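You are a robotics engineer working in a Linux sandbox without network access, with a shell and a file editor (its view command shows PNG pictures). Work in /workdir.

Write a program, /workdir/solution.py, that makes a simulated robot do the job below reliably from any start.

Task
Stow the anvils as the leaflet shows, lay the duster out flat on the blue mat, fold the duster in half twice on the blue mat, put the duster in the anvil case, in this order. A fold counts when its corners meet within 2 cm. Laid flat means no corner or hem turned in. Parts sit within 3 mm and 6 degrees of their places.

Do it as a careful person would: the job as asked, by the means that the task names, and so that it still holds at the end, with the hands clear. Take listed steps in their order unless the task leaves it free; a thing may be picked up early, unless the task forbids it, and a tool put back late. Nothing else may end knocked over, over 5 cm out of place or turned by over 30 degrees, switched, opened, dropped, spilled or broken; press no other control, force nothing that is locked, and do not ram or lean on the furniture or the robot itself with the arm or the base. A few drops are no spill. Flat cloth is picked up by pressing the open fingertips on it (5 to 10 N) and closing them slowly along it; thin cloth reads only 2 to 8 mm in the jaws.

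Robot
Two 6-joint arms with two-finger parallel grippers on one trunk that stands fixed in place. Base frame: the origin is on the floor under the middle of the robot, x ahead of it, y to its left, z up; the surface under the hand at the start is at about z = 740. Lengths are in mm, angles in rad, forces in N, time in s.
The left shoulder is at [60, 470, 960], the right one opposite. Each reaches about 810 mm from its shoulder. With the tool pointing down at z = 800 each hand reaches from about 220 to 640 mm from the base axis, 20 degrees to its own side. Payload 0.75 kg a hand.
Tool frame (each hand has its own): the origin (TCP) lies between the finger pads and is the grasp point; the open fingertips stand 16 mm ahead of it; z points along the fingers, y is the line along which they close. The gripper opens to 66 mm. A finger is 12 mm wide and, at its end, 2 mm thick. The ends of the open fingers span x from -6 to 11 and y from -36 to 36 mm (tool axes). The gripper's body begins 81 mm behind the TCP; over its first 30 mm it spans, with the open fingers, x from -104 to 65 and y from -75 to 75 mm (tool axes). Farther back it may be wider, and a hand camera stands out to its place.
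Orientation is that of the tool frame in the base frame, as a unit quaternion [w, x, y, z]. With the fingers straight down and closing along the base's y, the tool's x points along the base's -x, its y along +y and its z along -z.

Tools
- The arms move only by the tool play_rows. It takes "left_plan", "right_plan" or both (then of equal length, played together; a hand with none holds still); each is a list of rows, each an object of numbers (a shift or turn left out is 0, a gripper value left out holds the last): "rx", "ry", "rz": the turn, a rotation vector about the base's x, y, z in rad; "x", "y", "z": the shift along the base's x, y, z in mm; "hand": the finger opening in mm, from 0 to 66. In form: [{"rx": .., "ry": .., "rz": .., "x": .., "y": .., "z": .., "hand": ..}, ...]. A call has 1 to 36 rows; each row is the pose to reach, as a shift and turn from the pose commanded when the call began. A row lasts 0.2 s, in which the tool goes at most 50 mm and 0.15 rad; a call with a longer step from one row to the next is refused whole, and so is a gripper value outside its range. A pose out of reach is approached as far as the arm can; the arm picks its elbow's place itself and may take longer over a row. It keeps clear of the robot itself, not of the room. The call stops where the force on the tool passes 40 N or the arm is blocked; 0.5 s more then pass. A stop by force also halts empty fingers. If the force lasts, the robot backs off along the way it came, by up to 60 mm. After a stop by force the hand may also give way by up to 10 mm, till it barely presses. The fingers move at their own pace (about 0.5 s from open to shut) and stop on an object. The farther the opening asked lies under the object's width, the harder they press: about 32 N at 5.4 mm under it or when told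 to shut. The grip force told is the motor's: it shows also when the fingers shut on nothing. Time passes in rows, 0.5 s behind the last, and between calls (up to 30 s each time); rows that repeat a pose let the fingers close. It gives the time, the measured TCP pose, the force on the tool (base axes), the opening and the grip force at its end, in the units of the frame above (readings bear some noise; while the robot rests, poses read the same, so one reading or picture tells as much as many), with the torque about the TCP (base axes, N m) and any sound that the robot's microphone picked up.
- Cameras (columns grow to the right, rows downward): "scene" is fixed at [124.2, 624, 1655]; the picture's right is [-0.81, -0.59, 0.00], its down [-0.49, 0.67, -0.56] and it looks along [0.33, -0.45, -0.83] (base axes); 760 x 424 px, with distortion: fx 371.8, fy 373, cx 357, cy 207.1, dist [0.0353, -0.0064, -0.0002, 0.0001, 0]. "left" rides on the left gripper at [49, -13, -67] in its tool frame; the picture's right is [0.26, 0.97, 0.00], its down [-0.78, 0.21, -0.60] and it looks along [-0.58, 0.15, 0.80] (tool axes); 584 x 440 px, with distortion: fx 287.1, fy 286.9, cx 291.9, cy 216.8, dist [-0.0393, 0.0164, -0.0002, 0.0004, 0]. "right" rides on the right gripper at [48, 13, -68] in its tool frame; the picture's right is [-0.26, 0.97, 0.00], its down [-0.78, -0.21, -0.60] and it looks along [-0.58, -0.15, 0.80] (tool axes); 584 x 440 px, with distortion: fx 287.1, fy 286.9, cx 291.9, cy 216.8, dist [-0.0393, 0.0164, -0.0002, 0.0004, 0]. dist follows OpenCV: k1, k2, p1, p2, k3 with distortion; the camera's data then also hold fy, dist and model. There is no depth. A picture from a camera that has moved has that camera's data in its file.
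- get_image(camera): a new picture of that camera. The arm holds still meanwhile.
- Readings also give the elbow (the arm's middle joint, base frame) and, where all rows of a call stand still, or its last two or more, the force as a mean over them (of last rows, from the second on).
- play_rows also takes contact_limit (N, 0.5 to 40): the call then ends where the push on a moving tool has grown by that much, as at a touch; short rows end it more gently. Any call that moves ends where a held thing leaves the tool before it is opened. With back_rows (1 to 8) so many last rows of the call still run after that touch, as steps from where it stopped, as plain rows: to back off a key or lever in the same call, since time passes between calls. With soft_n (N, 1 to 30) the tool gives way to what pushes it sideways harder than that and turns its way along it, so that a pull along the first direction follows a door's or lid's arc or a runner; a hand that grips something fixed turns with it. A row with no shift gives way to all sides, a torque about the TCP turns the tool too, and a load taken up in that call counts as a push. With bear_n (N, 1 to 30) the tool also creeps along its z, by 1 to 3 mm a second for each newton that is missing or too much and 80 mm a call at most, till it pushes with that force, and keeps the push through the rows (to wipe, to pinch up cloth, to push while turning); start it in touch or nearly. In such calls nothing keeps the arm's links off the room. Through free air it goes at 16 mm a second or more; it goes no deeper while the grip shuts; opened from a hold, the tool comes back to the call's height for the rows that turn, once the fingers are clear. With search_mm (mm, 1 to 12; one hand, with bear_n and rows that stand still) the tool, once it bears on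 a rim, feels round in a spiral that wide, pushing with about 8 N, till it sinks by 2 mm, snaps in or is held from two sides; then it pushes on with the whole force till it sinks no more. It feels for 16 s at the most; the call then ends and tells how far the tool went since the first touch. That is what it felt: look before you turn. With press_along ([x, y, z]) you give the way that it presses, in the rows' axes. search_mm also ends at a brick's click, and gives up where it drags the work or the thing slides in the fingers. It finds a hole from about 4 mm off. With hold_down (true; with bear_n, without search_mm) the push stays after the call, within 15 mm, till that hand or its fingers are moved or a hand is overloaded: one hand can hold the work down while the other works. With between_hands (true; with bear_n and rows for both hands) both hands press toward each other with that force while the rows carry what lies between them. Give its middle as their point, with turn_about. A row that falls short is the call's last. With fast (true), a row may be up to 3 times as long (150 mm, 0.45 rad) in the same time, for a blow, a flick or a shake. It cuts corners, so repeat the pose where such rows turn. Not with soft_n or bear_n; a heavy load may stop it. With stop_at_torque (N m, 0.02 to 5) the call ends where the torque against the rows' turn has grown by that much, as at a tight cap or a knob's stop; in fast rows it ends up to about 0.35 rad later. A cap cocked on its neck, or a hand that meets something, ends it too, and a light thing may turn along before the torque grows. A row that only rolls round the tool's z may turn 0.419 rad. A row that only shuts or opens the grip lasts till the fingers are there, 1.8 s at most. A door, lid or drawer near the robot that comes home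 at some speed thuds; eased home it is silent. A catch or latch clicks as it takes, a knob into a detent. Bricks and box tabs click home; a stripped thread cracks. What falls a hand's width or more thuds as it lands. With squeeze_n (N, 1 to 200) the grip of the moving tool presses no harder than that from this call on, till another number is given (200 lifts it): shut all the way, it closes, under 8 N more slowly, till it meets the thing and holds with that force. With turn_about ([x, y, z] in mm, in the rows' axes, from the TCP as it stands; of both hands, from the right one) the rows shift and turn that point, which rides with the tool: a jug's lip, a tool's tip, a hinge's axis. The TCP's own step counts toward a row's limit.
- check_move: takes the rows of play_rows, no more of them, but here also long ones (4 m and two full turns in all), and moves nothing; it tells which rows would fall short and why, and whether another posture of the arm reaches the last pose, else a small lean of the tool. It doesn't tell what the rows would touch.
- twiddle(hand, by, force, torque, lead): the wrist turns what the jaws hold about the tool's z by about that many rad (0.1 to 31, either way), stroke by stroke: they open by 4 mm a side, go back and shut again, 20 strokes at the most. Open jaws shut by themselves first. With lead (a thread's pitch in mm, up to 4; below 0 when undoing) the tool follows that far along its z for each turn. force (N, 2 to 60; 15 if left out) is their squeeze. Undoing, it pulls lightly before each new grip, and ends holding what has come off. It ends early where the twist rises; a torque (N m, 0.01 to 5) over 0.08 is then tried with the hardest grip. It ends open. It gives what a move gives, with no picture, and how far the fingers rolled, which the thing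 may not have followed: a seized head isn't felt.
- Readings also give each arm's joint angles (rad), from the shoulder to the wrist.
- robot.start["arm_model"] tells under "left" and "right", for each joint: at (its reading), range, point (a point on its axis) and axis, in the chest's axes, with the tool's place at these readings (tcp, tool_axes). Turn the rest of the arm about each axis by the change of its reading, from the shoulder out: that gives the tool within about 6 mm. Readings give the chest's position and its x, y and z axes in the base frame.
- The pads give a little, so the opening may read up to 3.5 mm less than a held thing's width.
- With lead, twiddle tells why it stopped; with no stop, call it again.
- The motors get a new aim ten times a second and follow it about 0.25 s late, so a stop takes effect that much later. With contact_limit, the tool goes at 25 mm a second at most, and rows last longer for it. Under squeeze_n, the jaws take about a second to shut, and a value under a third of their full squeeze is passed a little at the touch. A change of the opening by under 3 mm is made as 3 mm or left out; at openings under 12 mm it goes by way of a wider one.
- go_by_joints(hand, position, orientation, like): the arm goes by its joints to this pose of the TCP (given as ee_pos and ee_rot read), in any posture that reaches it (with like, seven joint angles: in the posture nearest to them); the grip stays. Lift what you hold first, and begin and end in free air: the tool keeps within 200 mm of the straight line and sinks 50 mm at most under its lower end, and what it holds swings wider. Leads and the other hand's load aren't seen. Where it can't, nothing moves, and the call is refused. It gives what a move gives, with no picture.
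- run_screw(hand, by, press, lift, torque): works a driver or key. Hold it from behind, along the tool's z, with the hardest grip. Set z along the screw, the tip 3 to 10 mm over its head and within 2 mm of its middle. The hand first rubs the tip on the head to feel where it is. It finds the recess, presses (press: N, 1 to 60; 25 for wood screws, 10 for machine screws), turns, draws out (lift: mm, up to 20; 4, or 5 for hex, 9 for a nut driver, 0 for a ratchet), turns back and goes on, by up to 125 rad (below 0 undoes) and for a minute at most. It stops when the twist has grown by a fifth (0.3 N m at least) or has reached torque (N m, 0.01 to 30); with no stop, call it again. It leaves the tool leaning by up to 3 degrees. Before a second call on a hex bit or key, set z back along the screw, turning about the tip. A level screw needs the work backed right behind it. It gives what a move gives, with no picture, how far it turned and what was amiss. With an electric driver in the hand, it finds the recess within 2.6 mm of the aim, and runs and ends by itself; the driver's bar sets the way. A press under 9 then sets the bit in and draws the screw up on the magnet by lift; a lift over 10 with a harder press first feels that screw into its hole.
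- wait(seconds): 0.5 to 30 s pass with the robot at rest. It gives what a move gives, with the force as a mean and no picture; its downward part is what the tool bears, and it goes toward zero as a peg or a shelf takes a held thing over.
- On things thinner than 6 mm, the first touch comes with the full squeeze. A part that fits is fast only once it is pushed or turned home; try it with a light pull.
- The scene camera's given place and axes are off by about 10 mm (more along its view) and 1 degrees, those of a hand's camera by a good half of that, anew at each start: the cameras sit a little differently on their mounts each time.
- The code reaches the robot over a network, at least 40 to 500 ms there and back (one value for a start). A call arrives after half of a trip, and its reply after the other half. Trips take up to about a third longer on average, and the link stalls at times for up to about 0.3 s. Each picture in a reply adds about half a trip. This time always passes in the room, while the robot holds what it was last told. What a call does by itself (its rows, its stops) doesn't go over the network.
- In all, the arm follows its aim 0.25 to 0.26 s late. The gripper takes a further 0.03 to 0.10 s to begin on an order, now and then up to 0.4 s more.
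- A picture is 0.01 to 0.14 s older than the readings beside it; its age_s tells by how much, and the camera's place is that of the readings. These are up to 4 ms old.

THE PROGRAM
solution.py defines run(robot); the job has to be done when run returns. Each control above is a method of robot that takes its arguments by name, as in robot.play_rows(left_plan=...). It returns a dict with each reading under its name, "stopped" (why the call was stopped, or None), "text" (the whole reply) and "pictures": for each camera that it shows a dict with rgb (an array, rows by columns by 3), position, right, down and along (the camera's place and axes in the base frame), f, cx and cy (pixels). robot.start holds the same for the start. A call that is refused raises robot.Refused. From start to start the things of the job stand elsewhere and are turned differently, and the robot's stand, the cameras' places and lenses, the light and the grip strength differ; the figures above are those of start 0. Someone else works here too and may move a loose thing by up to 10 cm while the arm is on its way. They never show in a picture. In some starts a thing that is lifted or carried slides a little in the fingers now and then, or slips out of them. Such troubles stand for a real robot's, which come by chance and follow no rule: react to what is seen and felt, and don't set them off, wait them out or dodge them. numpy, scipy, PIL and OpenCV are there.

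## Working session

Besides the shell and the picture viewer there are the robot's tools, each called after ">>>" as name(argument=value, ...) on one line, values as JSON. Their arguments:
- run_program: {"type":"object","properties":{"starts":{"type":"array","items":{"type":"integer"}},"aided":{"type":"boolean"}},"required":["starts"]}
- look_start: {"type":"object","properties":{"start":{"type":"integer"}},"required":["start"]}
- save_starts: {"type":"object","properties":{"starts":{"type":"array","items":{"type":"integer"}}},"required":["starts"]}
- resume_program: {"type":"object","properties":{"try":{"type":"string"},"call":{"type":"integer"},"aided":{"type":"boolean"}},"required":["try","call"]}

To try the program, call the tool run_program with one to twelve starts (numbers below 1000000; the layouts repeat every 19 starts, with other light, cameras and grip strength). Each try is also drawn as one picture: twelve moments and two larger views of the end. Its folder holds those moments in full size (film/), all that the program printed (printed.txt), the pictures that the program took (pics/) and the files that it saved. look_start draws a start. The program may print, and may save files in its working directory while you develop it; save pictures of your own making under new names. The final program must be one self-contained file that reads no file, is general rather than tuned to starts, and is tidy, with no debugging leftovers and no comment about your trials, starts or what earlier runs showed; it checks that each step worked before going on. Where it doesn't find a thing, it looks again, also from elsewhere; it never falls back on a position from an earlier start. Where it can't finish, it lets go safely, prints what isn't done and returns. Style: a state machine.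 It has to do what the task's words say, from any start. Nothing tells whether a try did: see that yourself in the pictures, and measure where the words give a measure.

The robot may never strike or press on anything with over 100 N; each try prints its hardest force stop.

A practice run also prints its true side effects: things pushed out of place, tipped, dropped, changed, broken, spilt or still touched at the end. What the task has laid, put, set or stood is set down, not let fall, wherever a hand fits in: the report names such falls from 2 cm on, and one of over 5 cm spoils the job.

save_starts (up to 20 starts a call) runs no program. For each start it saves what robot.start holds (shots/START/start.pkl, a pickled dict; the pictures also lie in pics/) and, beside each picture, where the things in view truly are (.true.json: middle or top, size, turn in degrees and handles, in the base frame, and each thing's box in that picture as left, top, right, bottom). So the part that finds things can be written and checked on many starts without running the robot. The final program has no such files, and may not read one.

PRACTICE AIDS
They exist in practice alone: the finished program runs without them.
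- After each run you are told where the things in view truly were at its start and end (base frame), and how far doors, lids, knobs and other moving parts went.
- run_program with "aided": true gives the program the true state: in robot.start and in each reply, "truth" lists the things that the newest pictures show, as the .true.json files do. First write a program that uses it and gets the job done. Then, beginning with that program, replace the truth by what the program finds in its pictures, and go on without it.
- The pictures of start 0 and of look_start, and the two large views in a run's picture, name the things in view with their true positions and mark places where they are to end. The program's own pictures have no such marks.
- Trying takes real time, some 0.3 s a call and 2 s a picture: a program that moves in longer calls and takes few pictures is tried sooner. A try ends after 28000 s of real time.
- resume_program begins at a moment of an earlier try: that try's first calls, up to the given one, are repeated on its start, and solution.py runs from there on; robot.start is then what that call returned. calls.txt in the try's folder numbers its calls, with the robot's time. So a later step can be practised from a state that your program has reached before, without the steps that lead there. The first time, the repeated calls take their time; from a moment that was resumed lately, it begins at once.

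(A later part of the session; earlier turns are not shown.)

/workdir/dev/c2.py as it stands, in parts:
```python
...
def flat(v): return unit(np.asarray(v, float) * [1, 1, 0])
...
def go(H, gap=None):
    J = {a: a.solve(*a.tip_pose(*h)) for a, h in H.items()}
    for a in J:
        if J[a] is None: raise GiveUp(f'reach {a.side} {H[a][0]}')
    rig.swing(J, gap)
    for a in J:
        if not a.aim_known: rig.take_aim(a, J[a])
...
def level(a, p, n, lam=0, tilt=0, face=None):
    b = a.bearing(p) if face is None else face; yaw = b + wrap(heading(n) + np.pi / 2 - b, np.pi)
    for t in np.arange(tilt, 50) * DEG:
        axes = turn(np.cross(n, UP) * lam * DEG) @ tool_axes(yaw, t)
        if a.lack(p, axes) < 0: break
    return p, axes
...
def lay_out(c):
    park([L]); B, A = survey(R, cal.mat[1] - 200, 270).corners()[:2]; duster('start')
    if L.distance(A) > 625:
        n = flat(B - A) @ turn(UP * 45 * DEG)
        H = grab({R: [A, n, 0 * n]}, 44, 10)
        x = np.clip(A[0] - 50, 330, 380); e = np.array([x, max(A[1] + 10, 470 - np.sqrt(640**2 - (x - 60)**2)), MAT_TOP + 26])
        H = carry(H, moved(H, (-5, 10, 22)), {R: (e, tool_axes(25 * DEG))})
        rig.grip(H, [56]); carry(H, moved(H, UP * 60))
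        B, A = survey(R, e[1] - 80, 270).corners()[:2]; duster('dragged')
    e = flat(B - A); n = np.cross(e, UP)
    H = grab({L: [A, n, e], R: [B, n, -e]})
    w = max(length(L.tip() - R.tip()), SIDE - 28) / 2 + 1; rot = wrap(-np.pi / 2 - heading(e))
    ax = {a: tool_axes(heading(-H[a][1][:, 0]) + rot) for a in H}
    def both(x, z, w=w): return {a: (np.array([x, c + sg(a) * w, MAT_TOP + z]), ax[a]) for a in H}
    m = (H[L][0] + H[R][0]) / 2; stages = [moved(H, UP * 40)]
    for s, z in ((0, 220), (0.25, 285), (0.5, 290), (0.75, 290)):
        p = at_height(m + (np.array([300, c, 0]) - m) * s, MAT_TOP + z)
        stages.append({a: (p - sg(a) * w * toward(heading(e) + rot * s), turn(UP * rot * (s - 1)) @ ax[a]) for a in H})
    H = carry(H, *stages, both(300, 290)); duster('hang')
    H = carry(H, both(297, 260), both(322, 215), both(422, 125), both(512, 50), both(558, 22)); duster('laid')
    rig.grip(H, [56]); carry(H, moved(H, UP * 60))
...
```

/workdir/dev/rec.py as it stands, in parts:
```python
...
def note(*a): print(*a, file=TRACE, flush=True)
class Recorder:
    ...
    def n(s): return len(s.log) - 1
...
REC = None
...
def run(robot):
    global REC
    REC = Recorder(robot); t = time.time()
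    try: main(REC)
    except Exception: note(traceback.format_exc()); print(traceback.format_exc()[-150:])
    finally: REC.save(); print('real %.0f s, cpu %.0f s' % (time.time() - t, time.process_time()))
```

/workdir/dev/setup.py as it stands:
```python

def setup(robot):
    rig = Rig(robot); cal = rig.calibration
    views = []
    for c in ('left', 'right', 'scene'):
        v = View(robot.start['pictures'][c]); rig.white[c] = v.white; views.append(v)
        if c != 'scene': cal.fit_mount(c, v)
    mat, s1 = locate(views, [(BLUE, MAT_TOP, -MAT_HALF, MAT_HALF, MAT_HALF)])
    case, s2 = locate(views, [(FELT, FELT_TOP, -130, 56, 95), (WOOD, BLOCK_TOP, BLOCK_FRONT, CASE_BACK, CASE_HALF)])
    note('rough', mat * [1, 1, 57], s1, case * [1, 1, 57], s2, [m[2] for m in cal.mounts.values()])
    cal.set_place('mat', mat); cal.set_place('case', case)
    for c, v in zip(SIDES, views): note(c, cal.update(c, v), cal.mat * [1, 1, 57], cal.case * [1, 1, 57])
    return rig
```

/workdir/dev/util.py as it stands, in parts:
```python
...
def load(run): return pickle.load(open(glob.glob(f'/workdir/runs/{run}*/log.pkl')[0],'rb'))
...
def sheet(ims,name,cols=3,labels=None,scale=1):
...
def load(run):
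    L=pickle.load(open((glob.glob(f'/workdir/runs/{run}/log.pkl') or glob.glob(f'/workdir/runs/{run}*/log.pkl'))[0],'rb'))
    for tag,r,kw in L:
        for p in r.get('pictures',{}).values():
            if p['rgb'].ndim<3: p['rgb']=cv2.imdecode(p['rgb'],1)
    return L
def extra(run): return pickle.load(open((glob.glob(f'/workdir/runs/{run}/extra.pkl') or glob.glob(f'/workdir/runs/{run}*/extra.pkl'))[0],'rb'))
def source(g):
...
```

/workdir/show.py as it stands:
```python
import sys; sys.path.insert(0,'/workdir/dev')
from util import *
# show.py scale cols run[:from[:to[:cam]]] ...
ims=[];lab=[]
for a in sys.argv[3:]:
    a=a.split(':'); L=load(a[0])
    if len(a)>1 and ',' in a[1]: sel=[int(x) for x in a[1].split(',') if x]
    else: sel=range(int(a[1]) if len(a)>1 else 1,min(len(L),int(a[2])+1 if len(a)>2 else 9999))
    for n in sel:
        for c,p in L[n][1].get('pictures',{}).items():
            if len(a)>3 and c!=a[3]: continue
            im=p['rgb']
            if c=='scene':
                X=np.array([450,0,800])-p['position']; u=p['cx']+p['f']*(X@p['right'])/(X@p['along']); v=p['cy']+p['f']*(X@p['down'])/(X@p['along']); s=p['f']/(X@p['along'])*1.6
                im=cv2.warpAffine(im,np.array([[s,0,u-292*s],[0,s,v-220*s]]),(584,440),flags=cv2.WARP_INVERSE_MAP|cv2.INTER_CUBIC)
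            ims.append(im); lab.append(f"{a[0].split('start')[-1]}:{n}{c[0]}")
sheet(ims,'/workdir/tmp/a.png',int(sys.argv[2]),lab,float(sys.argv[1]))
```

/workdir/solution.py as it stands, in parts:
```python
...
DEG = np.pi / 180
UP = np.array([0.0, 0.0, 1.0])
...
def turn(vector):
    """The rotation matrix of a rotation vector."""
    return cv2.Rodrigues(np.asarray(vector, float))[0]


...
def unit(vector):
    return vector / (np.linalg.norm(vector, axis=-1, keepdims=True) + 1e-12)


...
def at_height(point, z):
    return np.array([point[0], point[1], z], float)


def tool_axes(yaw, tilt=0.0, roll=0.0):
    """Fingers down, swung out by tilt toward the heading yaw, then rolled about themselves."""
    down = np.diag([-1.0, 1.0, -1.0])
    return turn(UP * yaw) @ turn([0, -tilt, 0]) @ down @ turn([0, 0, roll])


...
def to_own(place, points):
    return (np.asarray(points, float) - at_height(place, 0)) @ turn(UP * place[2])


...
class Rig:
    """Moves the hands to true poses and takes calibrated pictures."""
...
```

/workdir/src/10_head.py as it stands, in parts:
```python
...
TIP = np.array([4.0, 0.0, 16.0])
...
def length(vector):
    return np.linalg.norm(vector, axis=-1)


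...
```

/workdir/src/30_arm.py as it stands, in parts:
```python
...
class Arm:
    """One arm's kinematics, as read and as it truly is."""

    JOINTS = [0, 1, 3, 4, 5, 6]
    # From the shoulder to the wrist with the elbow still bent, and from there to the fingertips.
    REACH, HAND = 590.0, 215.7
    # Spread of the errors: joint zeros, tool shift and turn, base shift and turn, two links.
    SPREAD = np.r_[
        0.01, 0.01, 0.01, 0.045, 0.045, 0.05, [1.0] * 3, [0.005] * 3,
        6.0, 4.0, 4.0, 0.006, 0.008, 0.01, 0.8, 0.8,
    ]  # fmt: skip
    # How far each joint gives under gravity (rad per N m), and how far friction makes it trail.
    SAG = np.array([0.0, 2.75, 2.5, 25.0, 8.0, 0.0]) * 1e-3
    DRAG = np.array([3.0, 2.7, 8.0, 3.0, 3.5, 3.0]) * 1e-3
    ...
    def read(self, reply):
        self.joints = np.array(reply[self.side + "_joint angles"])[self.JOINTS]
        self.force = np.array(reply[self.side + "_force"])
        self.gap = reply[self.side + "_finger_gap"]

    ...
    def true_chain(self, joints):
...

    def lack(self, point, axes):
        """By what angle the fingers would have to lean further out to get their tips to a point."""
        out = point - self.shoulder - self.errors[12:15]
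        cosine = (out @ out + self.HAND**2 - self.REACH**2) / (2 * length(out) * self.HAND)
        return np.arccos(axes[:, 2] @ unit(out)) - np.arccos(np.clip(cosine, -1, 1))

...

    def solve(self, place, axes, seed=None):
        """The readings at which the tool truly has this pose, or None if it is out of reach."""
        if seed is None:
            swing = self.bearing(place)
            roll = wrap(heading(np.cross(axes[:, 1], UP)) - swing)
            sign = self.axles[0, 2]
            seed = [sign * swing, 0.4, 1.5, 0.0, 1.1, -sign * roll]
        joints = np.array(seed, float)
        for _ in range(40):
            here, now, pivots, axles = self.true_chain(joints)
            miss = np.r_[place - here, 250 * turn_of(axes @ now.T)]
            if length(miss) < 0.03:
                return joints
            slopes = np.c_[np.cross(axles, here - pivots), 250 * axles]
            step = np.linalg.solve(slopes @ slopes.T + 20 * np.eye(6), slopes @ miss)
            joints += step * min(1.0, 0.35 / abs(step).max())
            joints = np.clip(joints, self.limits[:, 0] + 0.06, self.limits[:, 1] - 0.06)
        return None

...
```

>>> run_program(starts=[0,13,7,12], aided=true)

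```text
start 0: the program ran to its end; ended at 38 s after 26 calls; force stops 0; side effects: none; picture: runs/017_start0/film.png
truly, at the start (base frame, mm): flat anvil middle [343.0, 333.0, 760.0], turned -102.0 degrees; vee anvil middle [315.0, 492.0, 763.0], turned 25.0 degrees; ball anvil middle [454.0, 553.0, 765.0], turned -93.0 degrees; spot anvil middle [284.0, 243.0, 767.0], turned -85.0 degrees; duster middle [484.0, -240.0, 741.0], its own corners [[300.0, -336.0, 741.0], [569.0, -420.0, 742.0], [658.0, -151.0, 743.0], [390.0, -67.0, 743.0]], 100% lying open; blue mat top [485.0, 25.0, 742.0], turned -90.0 degrees; anvil case top [488.0, 345.0, 748.0], turned -90.0 degrees; anvil case middle [525.0, 345.0, 760.0], turned -90.0 degrees
truly, at the end (base frame, mm): flat anvil middle [343.0, 333.0, 760.0], turned -102.0 degrees; vee anvil middle [315.0, 492.0, 763.0], turned 25.0 degrees; ball anvil middle [454.0, 553.0, 765.0], turned -93.0 degrees; spot anvil middle [284.0, 243.0, 767.0], turned -85.0 degrees; duster middle [440.0, -197.0, 742.0], its own corners [[268.0, -312.0, 741.0], [545.0, -367.0, 742.0], [603.0, -89.0, 743.0], [335.0, -47.0, 743.0]], 100% lying open; blue mat top [485.0, 25.0, 742.0], turned -90.0 degrees; anvil case top [488.0, 345.0, 748.0], turned -90.0 degrees; leaflet middle [837.0, 259.0, 873.0], turned -90.0 degrees
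n.py", line 732, in follow
    raise GiveUp(f"a pose is out of the {arm.side} arm's reach")
<run_path>.GiveUp: a pose is out of the right arm's reach

real 67 s, cpu 2 s

start 13: the program ran to its end; ended at 47 s after 26 calls; force stops 0; side effects: none; picture: runs/017_start13/film.png
truly, at the start (base frame, mm): flat anvil middle [312.0, 223.0, 760.0], turned -93.0 degrees; vee anvil middle [310.0, 330.0, 763.0], turned 54.0 degrees; ball anvil middle [324.0, 406.0, 765.0], turned -50.0 degrees; spot anvil middle [292.0, 152.0, 767.0], turned -79.0 degrees; duster middle [540.0, -427.0, 734.0], its own corners [[354.0, -520.0, 733.0], [618.0, -519.0, 637.0], [718.0, -351.0, 741.0], [452.0, -257.0, 745.0]], 88% lying open; blue mat top [485.0, -75.0, 742.0], turned -90.0 degrees; anvil case top [488.0, 245.0, 748.0], turned -90.0 degrees; anvil case middle [525.0, 245.0, 760.0], turned -90.0 degrees
truly, at the end (base frame, mm): ball anvil middle [324.0, 406.0, 765.0], turned -50.0 degrees; spot anvil middle [292.0, 152.0, 767.0], turned -79.0 degrees; duster middle [442.0, -250.0, 742.0], its own corners [[247.0, -316.0, 741.0], [499.0, -441.0, 742.0], [627.0, -189.0, 743.0], [378.0, -71.0, 751.0]], 100% lying open; anvil case top [488.0, 245.0, 748.0], turned -90.0 degrees; leaflet middle [856.0, -41.0, 873.0], turned -74.0 degrees; anvil case middle [525.0, 245.0, 760.0], turned -90.0 degrees
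on.py", line 732, in follow
    raise GiveUp(f"a pose is out of the {arm.side} arm's reach")
<run_path>.GiveUp: a pose is out of the left arm's reach

real 75 s, cpu 2 s

start 7: the program ran to its end; ended at 42 s after 25 calls; force stops 0; side effects: none; picture: runs/017_start7/film.png
truly, at the start (base frame, mm): flat anvil middle [291.0, 264.0, 760.0], turned -109.0 degrees; vee anvil middle [445.0, 455.0, 763.0], turned -130.0 degrees; ball anvil middle [340.0, 328.0, 765.0], turned 49.0 degrees; spot anvil middle [307.0, 194.0, 767.0], turned -101.0 degrees; duster middle [468.0, -336.0, 740.0], its own corners [[348.0, -487.0, 708.0], [625.0, -459.0, 742.0], [584.0, -179.0, 743.0], [306.0, -224.0, 743.0]], 100% lying open; blue mat top [485.0, -25.0, 742.0], turned -90.0 degrees; anvil case top [488.0, 295.0, 748.0], turned -90.0 degrees; anvil case middle [525.0, 295.0, 760.0], turned -90.0 degrees; red terminal nut middle [620.0, 645.0, 751.0], turned 90.0 degrees; brass test panel middle [697.0, 630.0, 810.0], turned -90.0 degrees; end cap middle [560.0, 680.0, 749.0], turned 90.0 degrees
truly, at the end (base frame, mm): flat anvil middle [291.0, 264.0, 760.0], turned -109.0 degrees; vee anvil middle [445.0, 455.0, 763.0], turned -130.0 degrees; ball anvil middle [340.0, 328.0, 765.0], turned 49.0 degrees; duster middle [417.0, -269.0, 741.0], its own corners [[234.0, -363.0, 741.0], [502.0, -449.0, 742.0], [590.0, -180.0, 743.0], [326.0, -98.0, 746.0]], 100% lying open; blue mat top [485.0, -25.0, 742.0], turned -90.0 degrees; anvil case top [488.0, 295.0, 748.0], turned -90.0 degrees
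on.py", line 732, in follow
    raise GiveUp(f"a pose is out of the {arm.side} arm's reach")
<run_path>.GiveUp: a pose is out of the left arm's reach

real 66 s, cpu 2 s

start 12: the program ran to its end; ended at 46 s after 26 calls; force stops 0; side effects: none; picture: runs/017_start12/film.png
truly, at the start (base frame, mm): flat anvil middle [311.0, 203.0, 760.0], turned -113.0 degrees; vee anvil middle [361.0, 377.0, 763.0], turned -47.0 degrees; ball anvil middle [484.0, 415.0, 765.0], turned 87.0 degrees; spot anvil middle [315.0, 99.0, 767.0], turned -71.0 degrees; duster middle [481.0, -409.0, 741.0], its own corners [[334.0, -554.0, 741.0], [616.0, -556.0, 742.0], [623.0, -273.0, 743.0], [341.0, -270.0, 743.0]], 100% lying open; blue mat top [485.0, -125.0, 742.0], turned -90.0 degrees; anvil case top [488.0, 195.0, 748.0], turned -90.0 degrees; anvil case middle [525.0, 195.0, 760.0], turned -90.0 degrees
truly, at the end (base frame, mm): flat anvil middle [311.0, 203.0, 760.0], turned -113.0 degrees; vee anvil middle [361.0, 377.0, 763.0], turned -47.0 degrees; ball anvil middle [484.0, 415.0, 765.0], turned 87.0 degrees; spot anvil middle [315.0, 99.0, 767.0], turned -71.0 degrees; duster middle [390.0, -271.0, 742.0], its own corners [[210.0, -344.0, 710.0], [453.0, -460.0, 742.0], [574.0, -204.0, 743.0], [323.0, -99.0, 743.0]], 100% lying open; blue mat top [485.0, -125.0, 742.0], turned -90.0 degrees; anvil case top [488.0, 195.0, 748.0], turned -90.0 degrees; leaflet middle [879.0, -22.0, 873.0], turned -107.0 degrees; anvil case middle [525.0, 195.0, 760.0], turned -90.0 degrees
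on.py", line 732, in follow
    raise GiveUp(f"a pose is out of the {arm.side} arm's reach")
<run_path>.GiveUp: a pose is out of the left arm's reach

real 76 s, cpu 2 s
```

```bash
cd /workdir && cat > tr.sh <<'E'
#!/bin/bash
for d in runs/$1*; do echo "== $d"; tail -n +${2:-4} $d/trace.txt | awk '/^Traceback/{t=1} t&&/^  /{if(/^  File/)l=$0; next} /^Traceback/{next} {if(t&&l){print l; l=""} print}' | sed 's/duster //; s/, /,/g; s/\. \+/ /g; s/\.\]/]/g; s/\[ \+/[/g; s/  \+/ /g' | cut -c1-${3:-170}; done
E
./tr.sh 017 4 500
```

```text
== runs/017_start0
[13] start [[300,-338,741],[569,-421,742],[657,-152,743],[389,-69,743]] 744.0 1.0 gaps 65.9 65.9
 look 15 right [1.7 -0.2 0 ] [0.8 1.3 0 ]
 pinch right tilt 2 err [-0.7 -1.3 1.4] f 9.6 slid [6.4 -4.1 0 ] f 9.1 GAP 2.0
[23] dragged [[268,-314,741],[545,-368,742],[602,-89,743],[334,-48,743]] 751.0 1.0 gaps 65.9 65.9
 [24] play_rows ['the right wrist leant on something,up to 4 N']
 look 25 left [3.9 5.2 0 ] [2.7 2.9 0 ]
 look 26 right [-0.5 -1.7 0 ] [0.5 -0.3 0 ]
 File "solution.py",line 732,in follow
<run_path>.GiveUp: a pose is out of the right arm's reach

== runs/017_start12
[13] start [[338,-554,741],[620,-556,742],[627,-273,743],[345,-270,743]] 744.0 1.0 gaps 66.0 66.0
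 look 15 right [1.3 -0.7 0 ] [0.5 0.3 0 ]
 pinch right tilt 2 err [-1.5 -1.2 0.6] f 9.2 slid [2.7 -3.8 0 ] f 9.7 GAP 1.8
[23] dragged [[215,-344,710],[458,-460,742],[579,-204,743],[328,-99,743]] 751.0 1.0 gaps 66.0 66.0
 look 25 left [3.6 2.9 0 ] [2.6 1.8 0 ]
 look 26 right [0.1 -1.1 0 ] [0.4 0.2 0 ]
 File "solution.py",line 732,in follow
<run_path>.GiveUp: a pose is out of the left arm's reach

== runs/017_start13
[13] start [[355,-520,733],[619,-518,637],[718,-349,741],[452,-256,745]] 745.0 0.88 gaps 65.9 65.9
 look 15 right [3.3 -0.1 -2 ] [0.6 0.2 -2 ]
 pinch right tilt 2 err [-1.2 -1.6 0.2] f 8.9 slid [2.4 -5.2 0.3] f 9.4 GAP 1.7
[23] dragged [[247,-316,741],[499,-440,742],[626,-188,743],[377,-71,751]] 751.0 1.0 gaps 65.9 65.7
 look 25 left [3.6 2.1 -8 ] [3.1 1.2 -8 ]
 look 26 right [0.3 -1.5 0 ] [0.8 0.1 0 ]
 File "solution.py",line 732,in follow
<run_path>.GiveUp: a pose is out of the left arm's reach

== runs/017_start7
[13] start [[346,-492,708],[623,-465,742],[583,-184,743],[305,-229,743]] 744.0 1.0 gaps 66.1 66.1
 look 15 right [0.9 -0.6 0 ] [0.5 0.2 0 ]
 pinch right tilt 2 err [-1.3 -0.2 3.3] f 13.5 slid [1.9 0.2 -0.3] f 9.5 GAP 1.4
[22] dragged [[232,-367,741],[499,-454,742],[588,-186,743],[325,-103,746]] 746.0 1.0 gaps 66.1 65.9
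 look 24 left [0.2 1.1 -3 ] [1.1 1.2 -3 ]
 look 25 right [-0.9 -1.7 0 ] [0.6 0.2 0 ]
 File "solution.py",line 732,in follow
<run_path>.GiveUp: a pose is out of the left arm's reach
```

```bash
cd /workdir && cat > tmp/q.py <<'E'
import sys; sys.path.insert(0,'dev')
from util import *
source(globals()); np.set_printoptions(precision=2)
for run in ('017_start0','017_start12'):
    L=load(run); X=extra(run); n=max(k for k in X if isinstance(k,int))
    for s,sl in (('left',slice(0,20)),('right',slice(20,40))):
        a=Arm(s,L[0][1],X[n]['state'][sl]); q=X[n]['arms'][s]['goal']; p,ax,pv,al=a.true_chain(q)
        print(s,q,a.shoulder,p+ax@TIP,ax[:,2],length(pv[4]-pv[1]),a.lack(p+ax@TIP,ax),a.limits[1])
E
python3 tmp/q.py; grep -A12 Traceback runs/017_start12/trace.txt | grep -v '\^' | cut -c1-150
```

```text
left [ 1.09  1.07  0.62 -0.06  1.36  0.89] [ 60. 470. 960.] [348.07 -59.62 802.  ] [ 0.03 -0.06 -1.  ] 592.5766904048526 0.0011349634562700661 [-1.82  1.22]
right [ 0.71  1.09  0.63 -0.36  1.22  0.98] [  60. -470.  960.] [ 586.08 -103.27  804.99] [ 0.42 -0.12 -0.9 ] 591.9239920363607 -0.0013168908765672782 [-1.82  1.22]
left [ 1.19  1.1   0.6  -0.24  1.21  0.94] [ 60. 470. 960.] [ 338.23 -114.24  804.56] [ 0.3  -0.18 -0.94] 593.650494080934 0.000531817968239201 [-1.82  1.22]
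right [ 0.48  0.96  0.83 -0.03  1.41  0.88] [  60. -470.  960.] [ 561.35 -212.55  803.18] [-0.02 -0.04 -1.  ] 575.5763012534309 -0.08047205713767602 [-1.82  1.22]
Traceback (most recent call last):
  File "solution.py", line 810, in run
    try: main(REC)
  File "solution.py", line 949, in main
    lay_out(c); FL, NL, NR, FR = overview('released', c).corners()
  File "solution.py", line 933, in lay_out
    H = grab({L: [A, n, e], R: [B, n, -e]})
  File "solution.py", line 915, in grab
    todo = pinch({a: H[a] for a in todo})
  File "solution.py", line 897, in pinch
    touch(H); T = {a: (a.tip(), a.force[2]) for a in H}
```

```bash
cd /workdir && python3 - <<'E'
p='src/30_arm.py'; s=open(p).read()
a=s.index('    def lack('); b=s.index('    def solve(')
s=s[:a]+'''    def spare(self, point, axes):
        """How much reach is left with the fingertips at a point; a low wrist reaches less far."""
        wrist = point - self.HAND * axes[:, 2] - self.shoulder - self.errors[12:15]
        return self.REACH + 0.3 * min(wrist[2], 0) - length(wrist)

    def tip_pose(self, point, axes):
        """The tool's pose with its fingertips at a point, leaning out as far as the reach needs."""
        swing = unit(np.cross(axes[:, 2], point - self.shoulder))
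        leans = np.linspace(0, 54 * DEG, 10)
        spares = [self.spare(point, turn(swing * lean) @ axes) for lean in leans]
        axes = turn(swing * np.interp(0, np.maximum.accumulate(spares), leans)) @ axes
        return point + UP * 5 * abs(axes[2, 0]) - axes @ TIP, axes

'''+s[b:]
s=s.replace('590.0, 215.7','588.0, 215.7').replace('self.limits[:, 0] + 0.06, self.limits[:, 1] - 0.06','self.limits[:, 0] + 0.03, self.limits[:, 1] - 0.03')
open(p,'w').write(s)
p='dev/c2.py'; s=open(p).read()
s=s.replace('if a.lack(p, axes) < 0: break','if a.spare(p, axes) > 0: break')
s=s.replace("    e = flat(B - A); n = np.cross(e, UP)\n","    e = flat(B - A); n = np.cross(e, UP); go({R: (at_height(B, 900), tool_axes(0))})\n")
open(p,'w').write(s)
E
cat >> dev/rec.py <<'E'
def _box(x, y, z): return np.array(np.meshgrid(*[np.linspace(*v, 1 + int(np.ceil((v[1] - v[0]) / 14))) for v in (x, y, z)])).reshape(3, -1).T
def body(arm, q, gap):
    p, ax, pv, al = arm.true_chain(q); cy = -13 if arm.side == 'left' else 13
    own = [_box((-35, 35), (-52, 52), (-135, -78)), _box((-104, -35), (-22, 22), (-135, -96)), _box((33, 65), (cy - 16, cy + 16), (-92, -60)), _box((-30, 30), (-30, 30), (-215, -135))]
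    own += [np.linspace((4, s * gap / 2, 16), (x, s * (gap / 2 + 42), -78), 8) for s in (-1, 1) for x in (-36, 15)]
    P = np.vstack(own) @ ax.T + p; F = np.vstack([np.linspace(pv[2], pv[4], 14), np.linspace(pv[1], pv[2], 8)[3:]])
    return np.vstack([P, F]), np.r_[np.zeros(len(P)), np.full(len(F), 36)]
def boxdist(P, lo, hi): return length(np.maximum(0, np.maximum(np.array(lo) - P, P - np.array(hi))))
def clearance(cal, Q, gaps):
    from scipy.spatial.distance import cdist
    B = {s: body(a, Q[s], gaps[s]) for s, a in cal.arms.items()}
    out = {'arms': (cdist(B['left'][0], B['right'][0]) - B['left'][1][:, None] - B['right'][1]).min()}
    for s, (P, r) in B.items():
        out[s + ' platform'] = (boxdist(P, (-300, -700, 0), (200, 700, 830)) - r).min(); O = to_own(cal.case, P)
        out[s + ' case'] = min((boxdist(O, lo, hi) - r).min() for lo, hi in (((-138, -104, 0), (-130, 104, 776)), ((-138, -104, 0), (138, -96, 776)), ((-138, 96, 0), (138, 104, 776)), ((58, -104, 0), (138, 104, 780)), ((82, -92, 0), (118, 95, 812))))
        out[s + ' leaflet'] = (705 + 0.3 * (P[:, 2] - 740) - P[:, 0] - r).min()
    return out
_play = Rig.play
def _play2(self, paths, gaps=None, **k):
    worst = {}; n = len(next(iter(paths.values())))
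    for i in range(n):
        Q = {s: paths[a][i] if a in paths else a.joints for s, a in self.arms.items()}
        G = {s: max(a.gap, np.max(gaps)) if a in paths and gaps is not None else a.gap for s, a in self.arms.items()}
        for key, v in clearance(self.calibration, Q, G).items(): worst[key] = min(v, worst.get(key, 999))
    bad = {key: round(v) for key, v in worst.items() if v < 15}
    if bad: note('  [%d] CLOSE' % (REC.n() + 1), bad)
    return _play(self, paths, gaps, **k)
Rig.play = _play2
E
sed -i 's/print(traceback.format_exc()\[-150:\])/print(traceback.format_exc()[-40:])/; s/; print(.real %.0f s, cpu.*$//' dev/rec.py
./mk.sh dev/setup.py dev/c0.py dev/c2.py dev/e11.py; grep -n "finally" solution.py
```

```text
813:    finally: REC.save()
```

>>> run_program(starts=[0,13,7], aided=true)

```text
start 0: the program ran to its end; ended at 74 s after 40 calls; force stops 0; side effects: none; picture: runs/018_start0/film.png
truly, at the start (base frame, mm): flat anvil middle [343.0, 333.0, 760.0], turned -102.0 degrees; vee anvil middle [315.0, 492.0, 763.0], turned 25.0 degrees; ball anvil middle [454.0, 553.0, 765.0], turned -93.0 degrees; spot anvil middle [284.0, 243.0, 767.0], turned -85.0 degrees; duster middle [484.0, -240.0, 741.0], its own corners [[300.0, -336.0, 741.0], [569.0, -420.0, 742.0], [658.0, -151.0, 743.0], [390.0, -67.0, 743.0]], 100% lying open; blue mat top [485.0, 25.0, 742.0], turned -90.0 degrees; anvil case top [488.0, 345.0, 748.0], turned -90.0 degrees; anvil case middle [525.0, 345.0, 760.0], turned -90.0 degrees
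truly, at the end (base frame, mm): flat anvil middle [343.0, 333.0, 760.0], turned -102.0 degrees; vee anvil middle [315.0, 492.0, 763.0], turned 25.0 degrees; ball anvil middle [454.0, 553.0, 765.0], turned -93.0 degrees; spot anvil middle [284.0, 243.0, 767.0], turned -85.0 degrees; duster middle [464.0, 65.0, 745.0], its own corners [[318.0, 210.0, 743.0], [346.0, -69.0, 744.0], [590.0, -79.0, 743.0], [592.0, 190.0, 748.0]], 95% lying open; blue mat top [485.0, 25.0, 742.0], turned -90.0 degrees; anvil case top [488.0, 345.0, 748.0], turned -90.0 degrees
d type(s) for -: 'float' and 'NoneType'

start 13: the program ran to its end; ended at 132 s after 64 calls; force stops 0; side effects: none; picture: runs/018_start13/film.png
truly, at the start (base frame, mm): flat anvil middle [312.0, 223.0, 760.0], turned -93.0 degrees; vee anvil middle [310.0, 330.0, 763.0], turned 54.0 degrees; ball anvil middle [324.0, 406.0, 765.0], turned -50.0 degrees; spot anvil middle [292.0, 152.0, 767.0], turned -79.0 degrees; duster middle [540.0, -427.0, 734.0], its own corners [[354.0, -520.0, 733.0], [618.0, -519.0, 637.0], [718.0, -351.0, 741.0], [452.0, -257.0, 745.0]], 88% lying open; blue mat top [485.0, -75.0, 742.0], turned -90.0 degrees; anvil case top [488.0, 245.0, 748.0], turned -90.0 degrees; anvil case middle [525.0, 245.0, 760.0], turned -90.0 degrees
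truly, at the end (base frame, mm): flat anvil middle [312.0, 223.0, 760.0], turned -93.0 degrees; vee anvil middle [310.0, 330.0, 763.0], turned 54.0 degrees; ball anvil middle [324.0, 406.0, 765.0], turned -50.0 degrees; spot anvil middle [292.0, 152.0, 767.0], turned -79.0 degrees; duster middle [373.0, -84.0, 745.0], its own corners [[306.0, 61.0, 743.0], [312.0, -221.0, 744.0], [314.0, -223.0, 756.0], [304.0, 34.0, 744.0]], 52% lying open; blue mat top [485.0, -75.0, 742.0], turned -90.0 degrees; anvil case middle [525.0, 245.0, 760.0], turned -90.0 degrees
d type(s) for -: 'float' and 'NoneType'

start 7: the program ran to its end; ended at 115 s after 59 calls; force stops 0; side effects: none; picture: runs/018_start7/film.png
truly, at the start (base frame, mm): flat anvil middle [291.0, 264.0, 760.0], turned -109.0 degrees; vee anvil middle [445.0, 455.0, 763.0], turned -130.0 degrees; ball anvil middle [340.0, 328.0, 765.0], turned 49.0 degrees; spot anvil middle [307.0, 194.0, 767.0], turned -101.0 degrees; duster middle [468.0, -336.0, 740.0], its own corners [[348.0, -487.0, 708.0], [625.0, -459.0, 742.0], [584.0, -179.0, 743.0], [306.0, -224.0, 743.0]], 100% lying open; blue mat top [485.0, -25.0, 742.0], turned -90.0 degrees; anvil case top [488.0, 295.0, 748.0], turned -90.0 degrees; anvil case middle [525.0, 295.0, 760.0], turned -90.0 degrees; red terminal nut middle [620.0, 645.0, 751.0], turned 90.0 degrees; brass test panel middle [697.0, 630.0, 810.0], turned -90.0 degrees; end cap middle [560.0, 680.0, 749.0], turned 90.0 degrees
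truly, at the end (base frame, mm): flat anvil middle [291.0, 264.0, 760.0], turned -109.0 degrees; vee anvil middle [445.0, 455.0, 763.0], turned -130.0 degrees; ball anvil middle [340.0, 328.0, 765.0], turned 49.0 degrees; spot anvil middle [307.0, 194.0, 767.0], turned -101.0 degrees; duster middle [377.0, -62.0, 744.0], its own corners [[315.0, 83.0, 743.0], [316.0, -198.0, 744.0], [311.0, -199.0, 755.0], [324.0, 63.0, 745.0]], 54% lying open; blue mat top [485.0, -25.0, 742.0], turned -90.0 degrees; anvil case top [488.0, 295.0, 748.0], turned -90.0 degrees; anvil case middle [525.0, 295.0, 760.0], turned -90.0 degrees
d type(s) for +: 'float' and 'NoneType'
```

```bash
cd /workdir && ./tr.sh 018 8 500 | grep -v "^ look [0-9]* [lr]"
```

```text
== runs/018_start0
 [25] CLOSE {'arms': -6}
 [28] CLOSE {'arms': 5}
 [29] CLOSE {'arms': 5}
 [30] CLOSE {'arms': 5}
 [31] CLOSE {'arms': 5}
 pinch left tilt 5 err [1.3 -2.1 2.6] f 9.7 slid [-1.8 -2.7 1 ] f 6.9 GAP 2.7
 pinch right tilt 33 err [0.2 0.7 2.8] f 7.5 slid [-0.6 1.6 0.5] f 7.9 GAP 2.3
 [32] CLOSE {'arms': 4}
 [32] play_rows ['left hand out of reach,approached as far as the arm can: row 3 (row 3: the arm would meet the other arm; short by 12.0 mm and 0.0 rad)']
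[32] hang [[276,-306,741],[554,-351,742],[596,-111,779],[338,-58,781]] 793.0 0.94 gaps 2.7 2.3
[33] laid [[316,209,743],[345,-70,744],[569,-62,791],[560,189,804]] 819.0 0.85 gaps 2.3 2.3
[40] released [[318,208,743],[346,-71,744],[590,-80,743],[592,189,748]] 768.0 0.95 gaps 65.9 65.5
 File "solution.py",line 980,in main
TypeError: unsupported operand type(s) for -: 'float' and 'NoneType'

== runs/018_start13
 pinch left tilt 19 err [-1.1 1.2 3.4] f 8.7 slid [-2 -5.3 0.6] f 4.7 GAP 9.7
 pinch right tilt 19 err [-0.9 -0.4 2.4] f 8.9 slid [0.4 -2.1 0.8] f 9.1 GAP 2.3
[31] hang [[286,56,774],[285,-224,780],[300,-221,1025],[298,29,1041]] 1045.0 0.08 gaps 1.7 2.3
[32] laid [[300,63,743],[302,-219,744],[555,-218,758],[551,35,772]] 778.0 0.94 gaps 1.7 2.3
[37] released [[301,63,743],[302,-219,744],[575,-218,743],[576,46,763]] 763.0 1.0 gaps 65.9 65.9
 [41] CLOSE {'left case': 0}
 [42] CLOSE {'left case': 0}
 [43] CLOSE {'left case': 0}
 [44] CLOSE {'left case': 0}
 pinch left tilt 49 err [6.1 1.2 21.7] f 19.2 slid [1.1 -0.5 0.3] f 19.3 GAP 0.0
 pinch right tilt 2 err [1.9 0.6 0.4] f 10.9 slid [-3.5 4.1 0 ] f 10.4 GAP 2.3
 [45] CLOSE {'left case': 0}
 [46] CLOSE {'left case': 0}
 [49] CLOSE {'left case': 0}
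 [50] CLOSE {'left case': 0}
 pinch left tilt 49 err [5.8 0.5 21.8] f 18.6 slid [0.6 -0.3 0.1] f 19.2 GAP 1.3
 held corner from tip [1 -2 -2] [1 15 1]
 [51] CLOSE {'left case': 0}
[51] mid [[306,60,743],[312,-222,744],[390,-219,809],[391,47,810]] 821.0 0.52 gaps 1.3 2.3
 mid corner from tip [0 -2 0] [-1 16 1]
 look 52 [306.2 60.7 743 ]
 look 53 [310.6 -222.1 743 ]
 down corner from tip [0 -2 1] [-2 15 1]
 down miss [30 -14 22] [30 2 19]
 open miss [9 -14 13] [14 3 14]
 swept miss [-3 -25 0] [3 -1 13]
 up miss [-3 -25 0] [3 -1 13]
 tamp miss [-1 -27 1] [-1 -1 9]
 up miss [-2 -27 1] [2 -2 12]
[64] fold 1 [[306,60,743],[312,-222,744],[314,-224,756],[304,33,744]] 758.0 0.52 gaps 65.7 65.7
 File "solution.py",line 999,in main
TypeError: unsupported operand type(s) for -: 'float' and 'NoneType'

== runs/018_start7
 pinch left tilt 25 err [-0.5 -1.3 3.4] f 8.9 slid [-1.4 -2.2 1.1] f 6.4 GAP 1.6
 pinch right tilt 3 err [1.5 2 2 ] f 10.4 slid [0.5 -5.9 0.1] f 10.4 GAP 2.2
[32] hang [[306,77,779],[295,-204,776],[298,-210,1029],[298,43,1047]] 1047.0 0.09 gaps 1.4 2.2
[33] laid [[307,81,743],[301,-200,744],[555,-208,761],[548,48,775]] 775.0 0.96 gaps 1.4 2.2
[38] released [[307,81,743],[301,-200,744],[576,-209,743],[578,57,761]] 761.0 1.0 gaps 66.1 66.1
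 [42] CLOSE {'left case': 12}
 [43] CLOSE {'left case': 12}
 [44] CLOSE {'left case': 12}
 pinch left tilt 49 err [-1.2 0.7 5.2] f 8.0 slid [-3.5 -5 0.7] f 8.4 GAP 1.6
 pinch right tilt 2 err [2.9 -0.3 0.9] f 7.8 slid [-2.6 2.5 0.9] f 8.1 GAP 2.2
 held corner from tip [-0 7 -6] [1 14 -1]
[45] mid [[315,79,743],[315,-202,744],[391,-202,807],[394,61,801]] 820.0 0.52 gaps 1.4 2.2
 mid corner from tip [2 0 -9] [-0 14 -1]
 look 46 None
 look 47 [313.8 -202.4 743 ]
 down corner from tip [2 1 -9] [-1 14 0]
 down miss [29 -16 14] [31 1 16]
 open miss [26 -21 14] [42 1 21]
 swept miss [9 -20 2] [-9 -1 5]
 up miss [9 -20 2] [-5 -1 12]
 tamp miss [9 -20 0] [-7 -1 8]
 up miss [9 -20 2] [-5 -1 11]
[59] fold 1 [[315,79,743],[315,-202,744],[310,-203,755],[324,59,745]] 758.0 0.54 gaps 66.1 65.9
 File "solution.py",line 999,in main
TypeError: unsupported operand type(s) for +: 'float' and 'NoneType'
```

```bash
cd /workdir && python3 show.py 0.85 4 018_start7:38,40,46,59 018_start13:37,52,53,64
```

```text
(no output)
```

View /workdir/tmp/a.png

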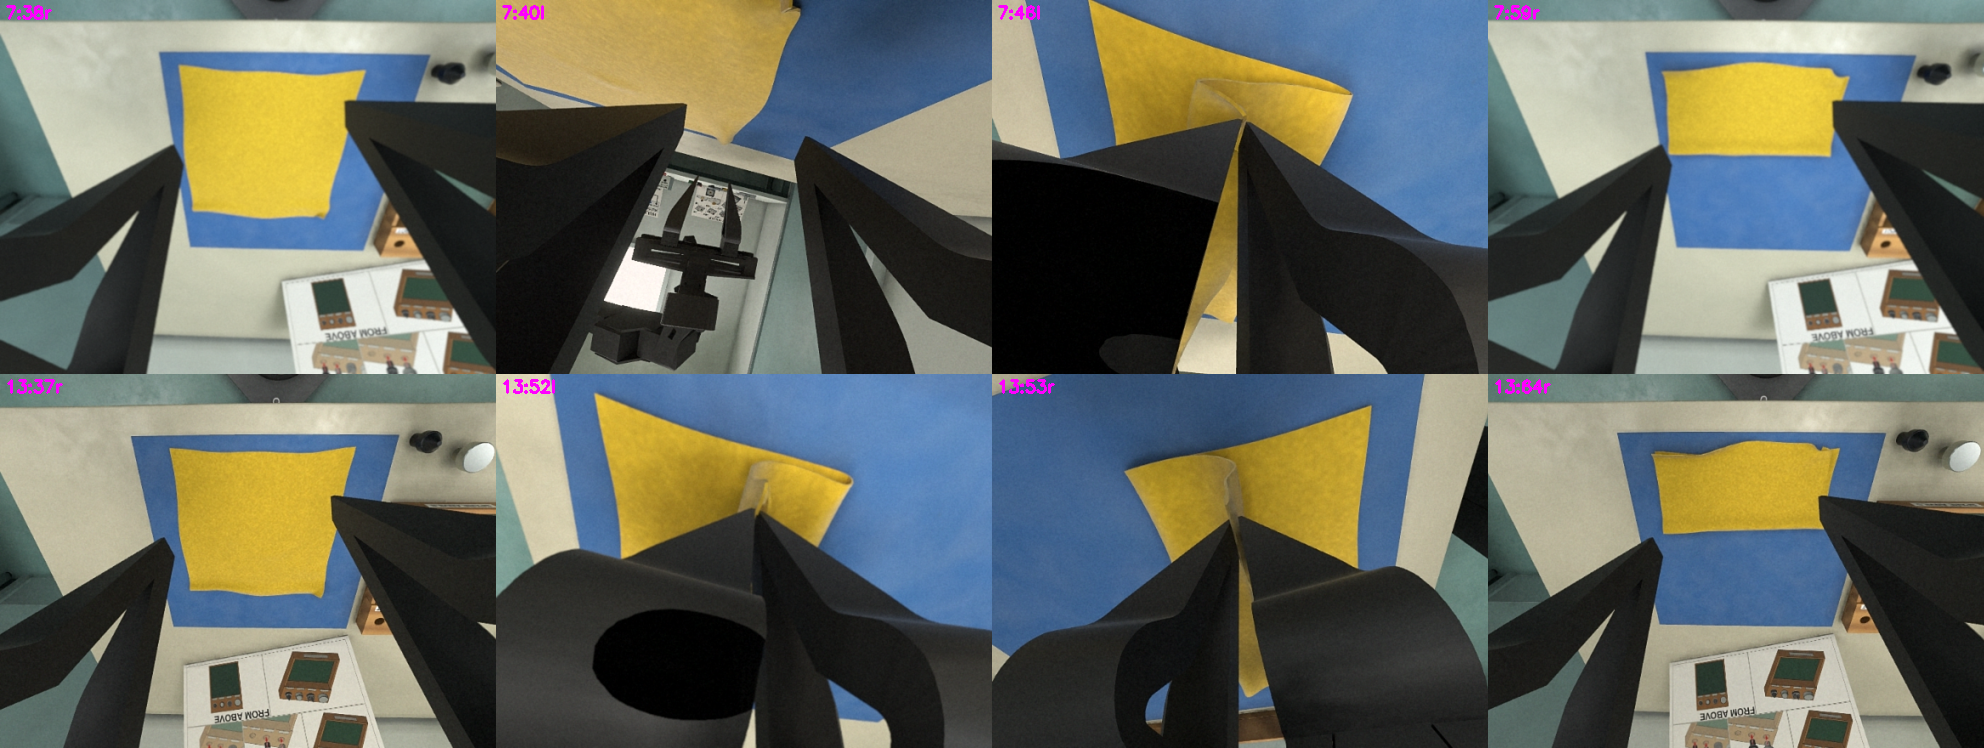

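```bash
cd /workdir && cat > crop.py <<'E'
import sys; sys.path.insert(0,'/workdir/dev')
from util import *
# crop.py scale cols w h run:n:x:y ...
ims=[];lab=[];w,h=int(sys.argv[3]),int(sys.argv[4])
for a in sys.argv[5:]:
    r,n,x,y=a.split(':'); im=list(load(r)[int(n)][1]['pictures'].values())[0]['rgb']
    ims.append(cv2.getRectSubPix(im,(w,h),(int(x),int(y)))); lab.append(r.split('start')[-1]+':'+n)
sheet(ims,'/workdir/tmp/a.png',int(sys.argv[2]),lab,float(sys.argv[1]))
E
python3 crop.py 2.4 3 240 160 018_start13:52:290:130 018_start13:53:270:130 018_start7:46:300:120 018_start13:39:270:130 018_start13:40:290:100 018_start13:25:290:100
```

```text
Traceback (most recent call last):
  File "/workdir/crop.py", line 6, in <module>
    r,n,x,y=a.split(':'); im=list(load(r)[int(n)][1]['pictures'].values())[0]['rgb']
                             ~~~~~~~~~~~~~~~~~~~~~~~~~~~~~~~~~~~~~~~~~~~~~^^^
IndexError: list index out of range
```

View /workdir/tmp/a.png

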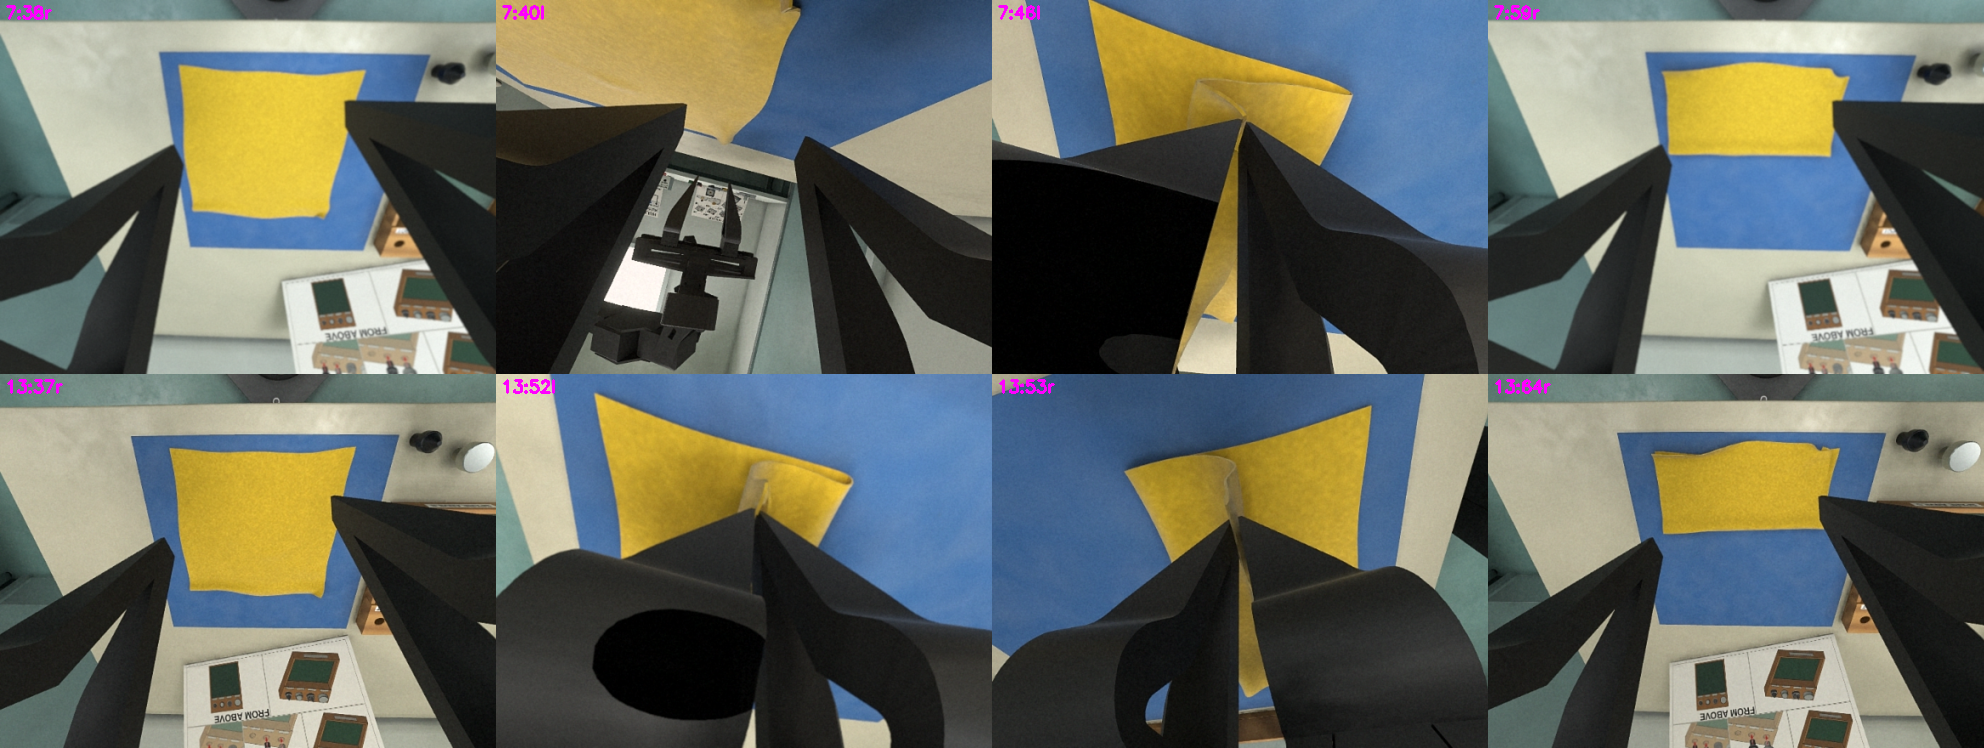

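```bash
cd /workdir && sed -i "s/im=list(load(r)\[int(n)\]\[1\]\['pictures'\].values())\[0\]\['rgb'\]/im=[list(x[1]['pictures'].values())[0]['rgb'] for x in load(r)[int(n):] if x[1].get('pictures')][0]/" crop.py && echo "
import os
if os.path.exists('/workdir/tmp/a.png'): os.remove('/workdir/tmp/a.png')" >> dev/util.py && python3 crop.py 2.2 3 240 160 018_start13:52:290:130 018_start13:53:270:130 018_start7:46:300:120 018_start13:39:270:130 018_start13:40:290:100 018_start13:25:290:100
```

```text
(no output)
```

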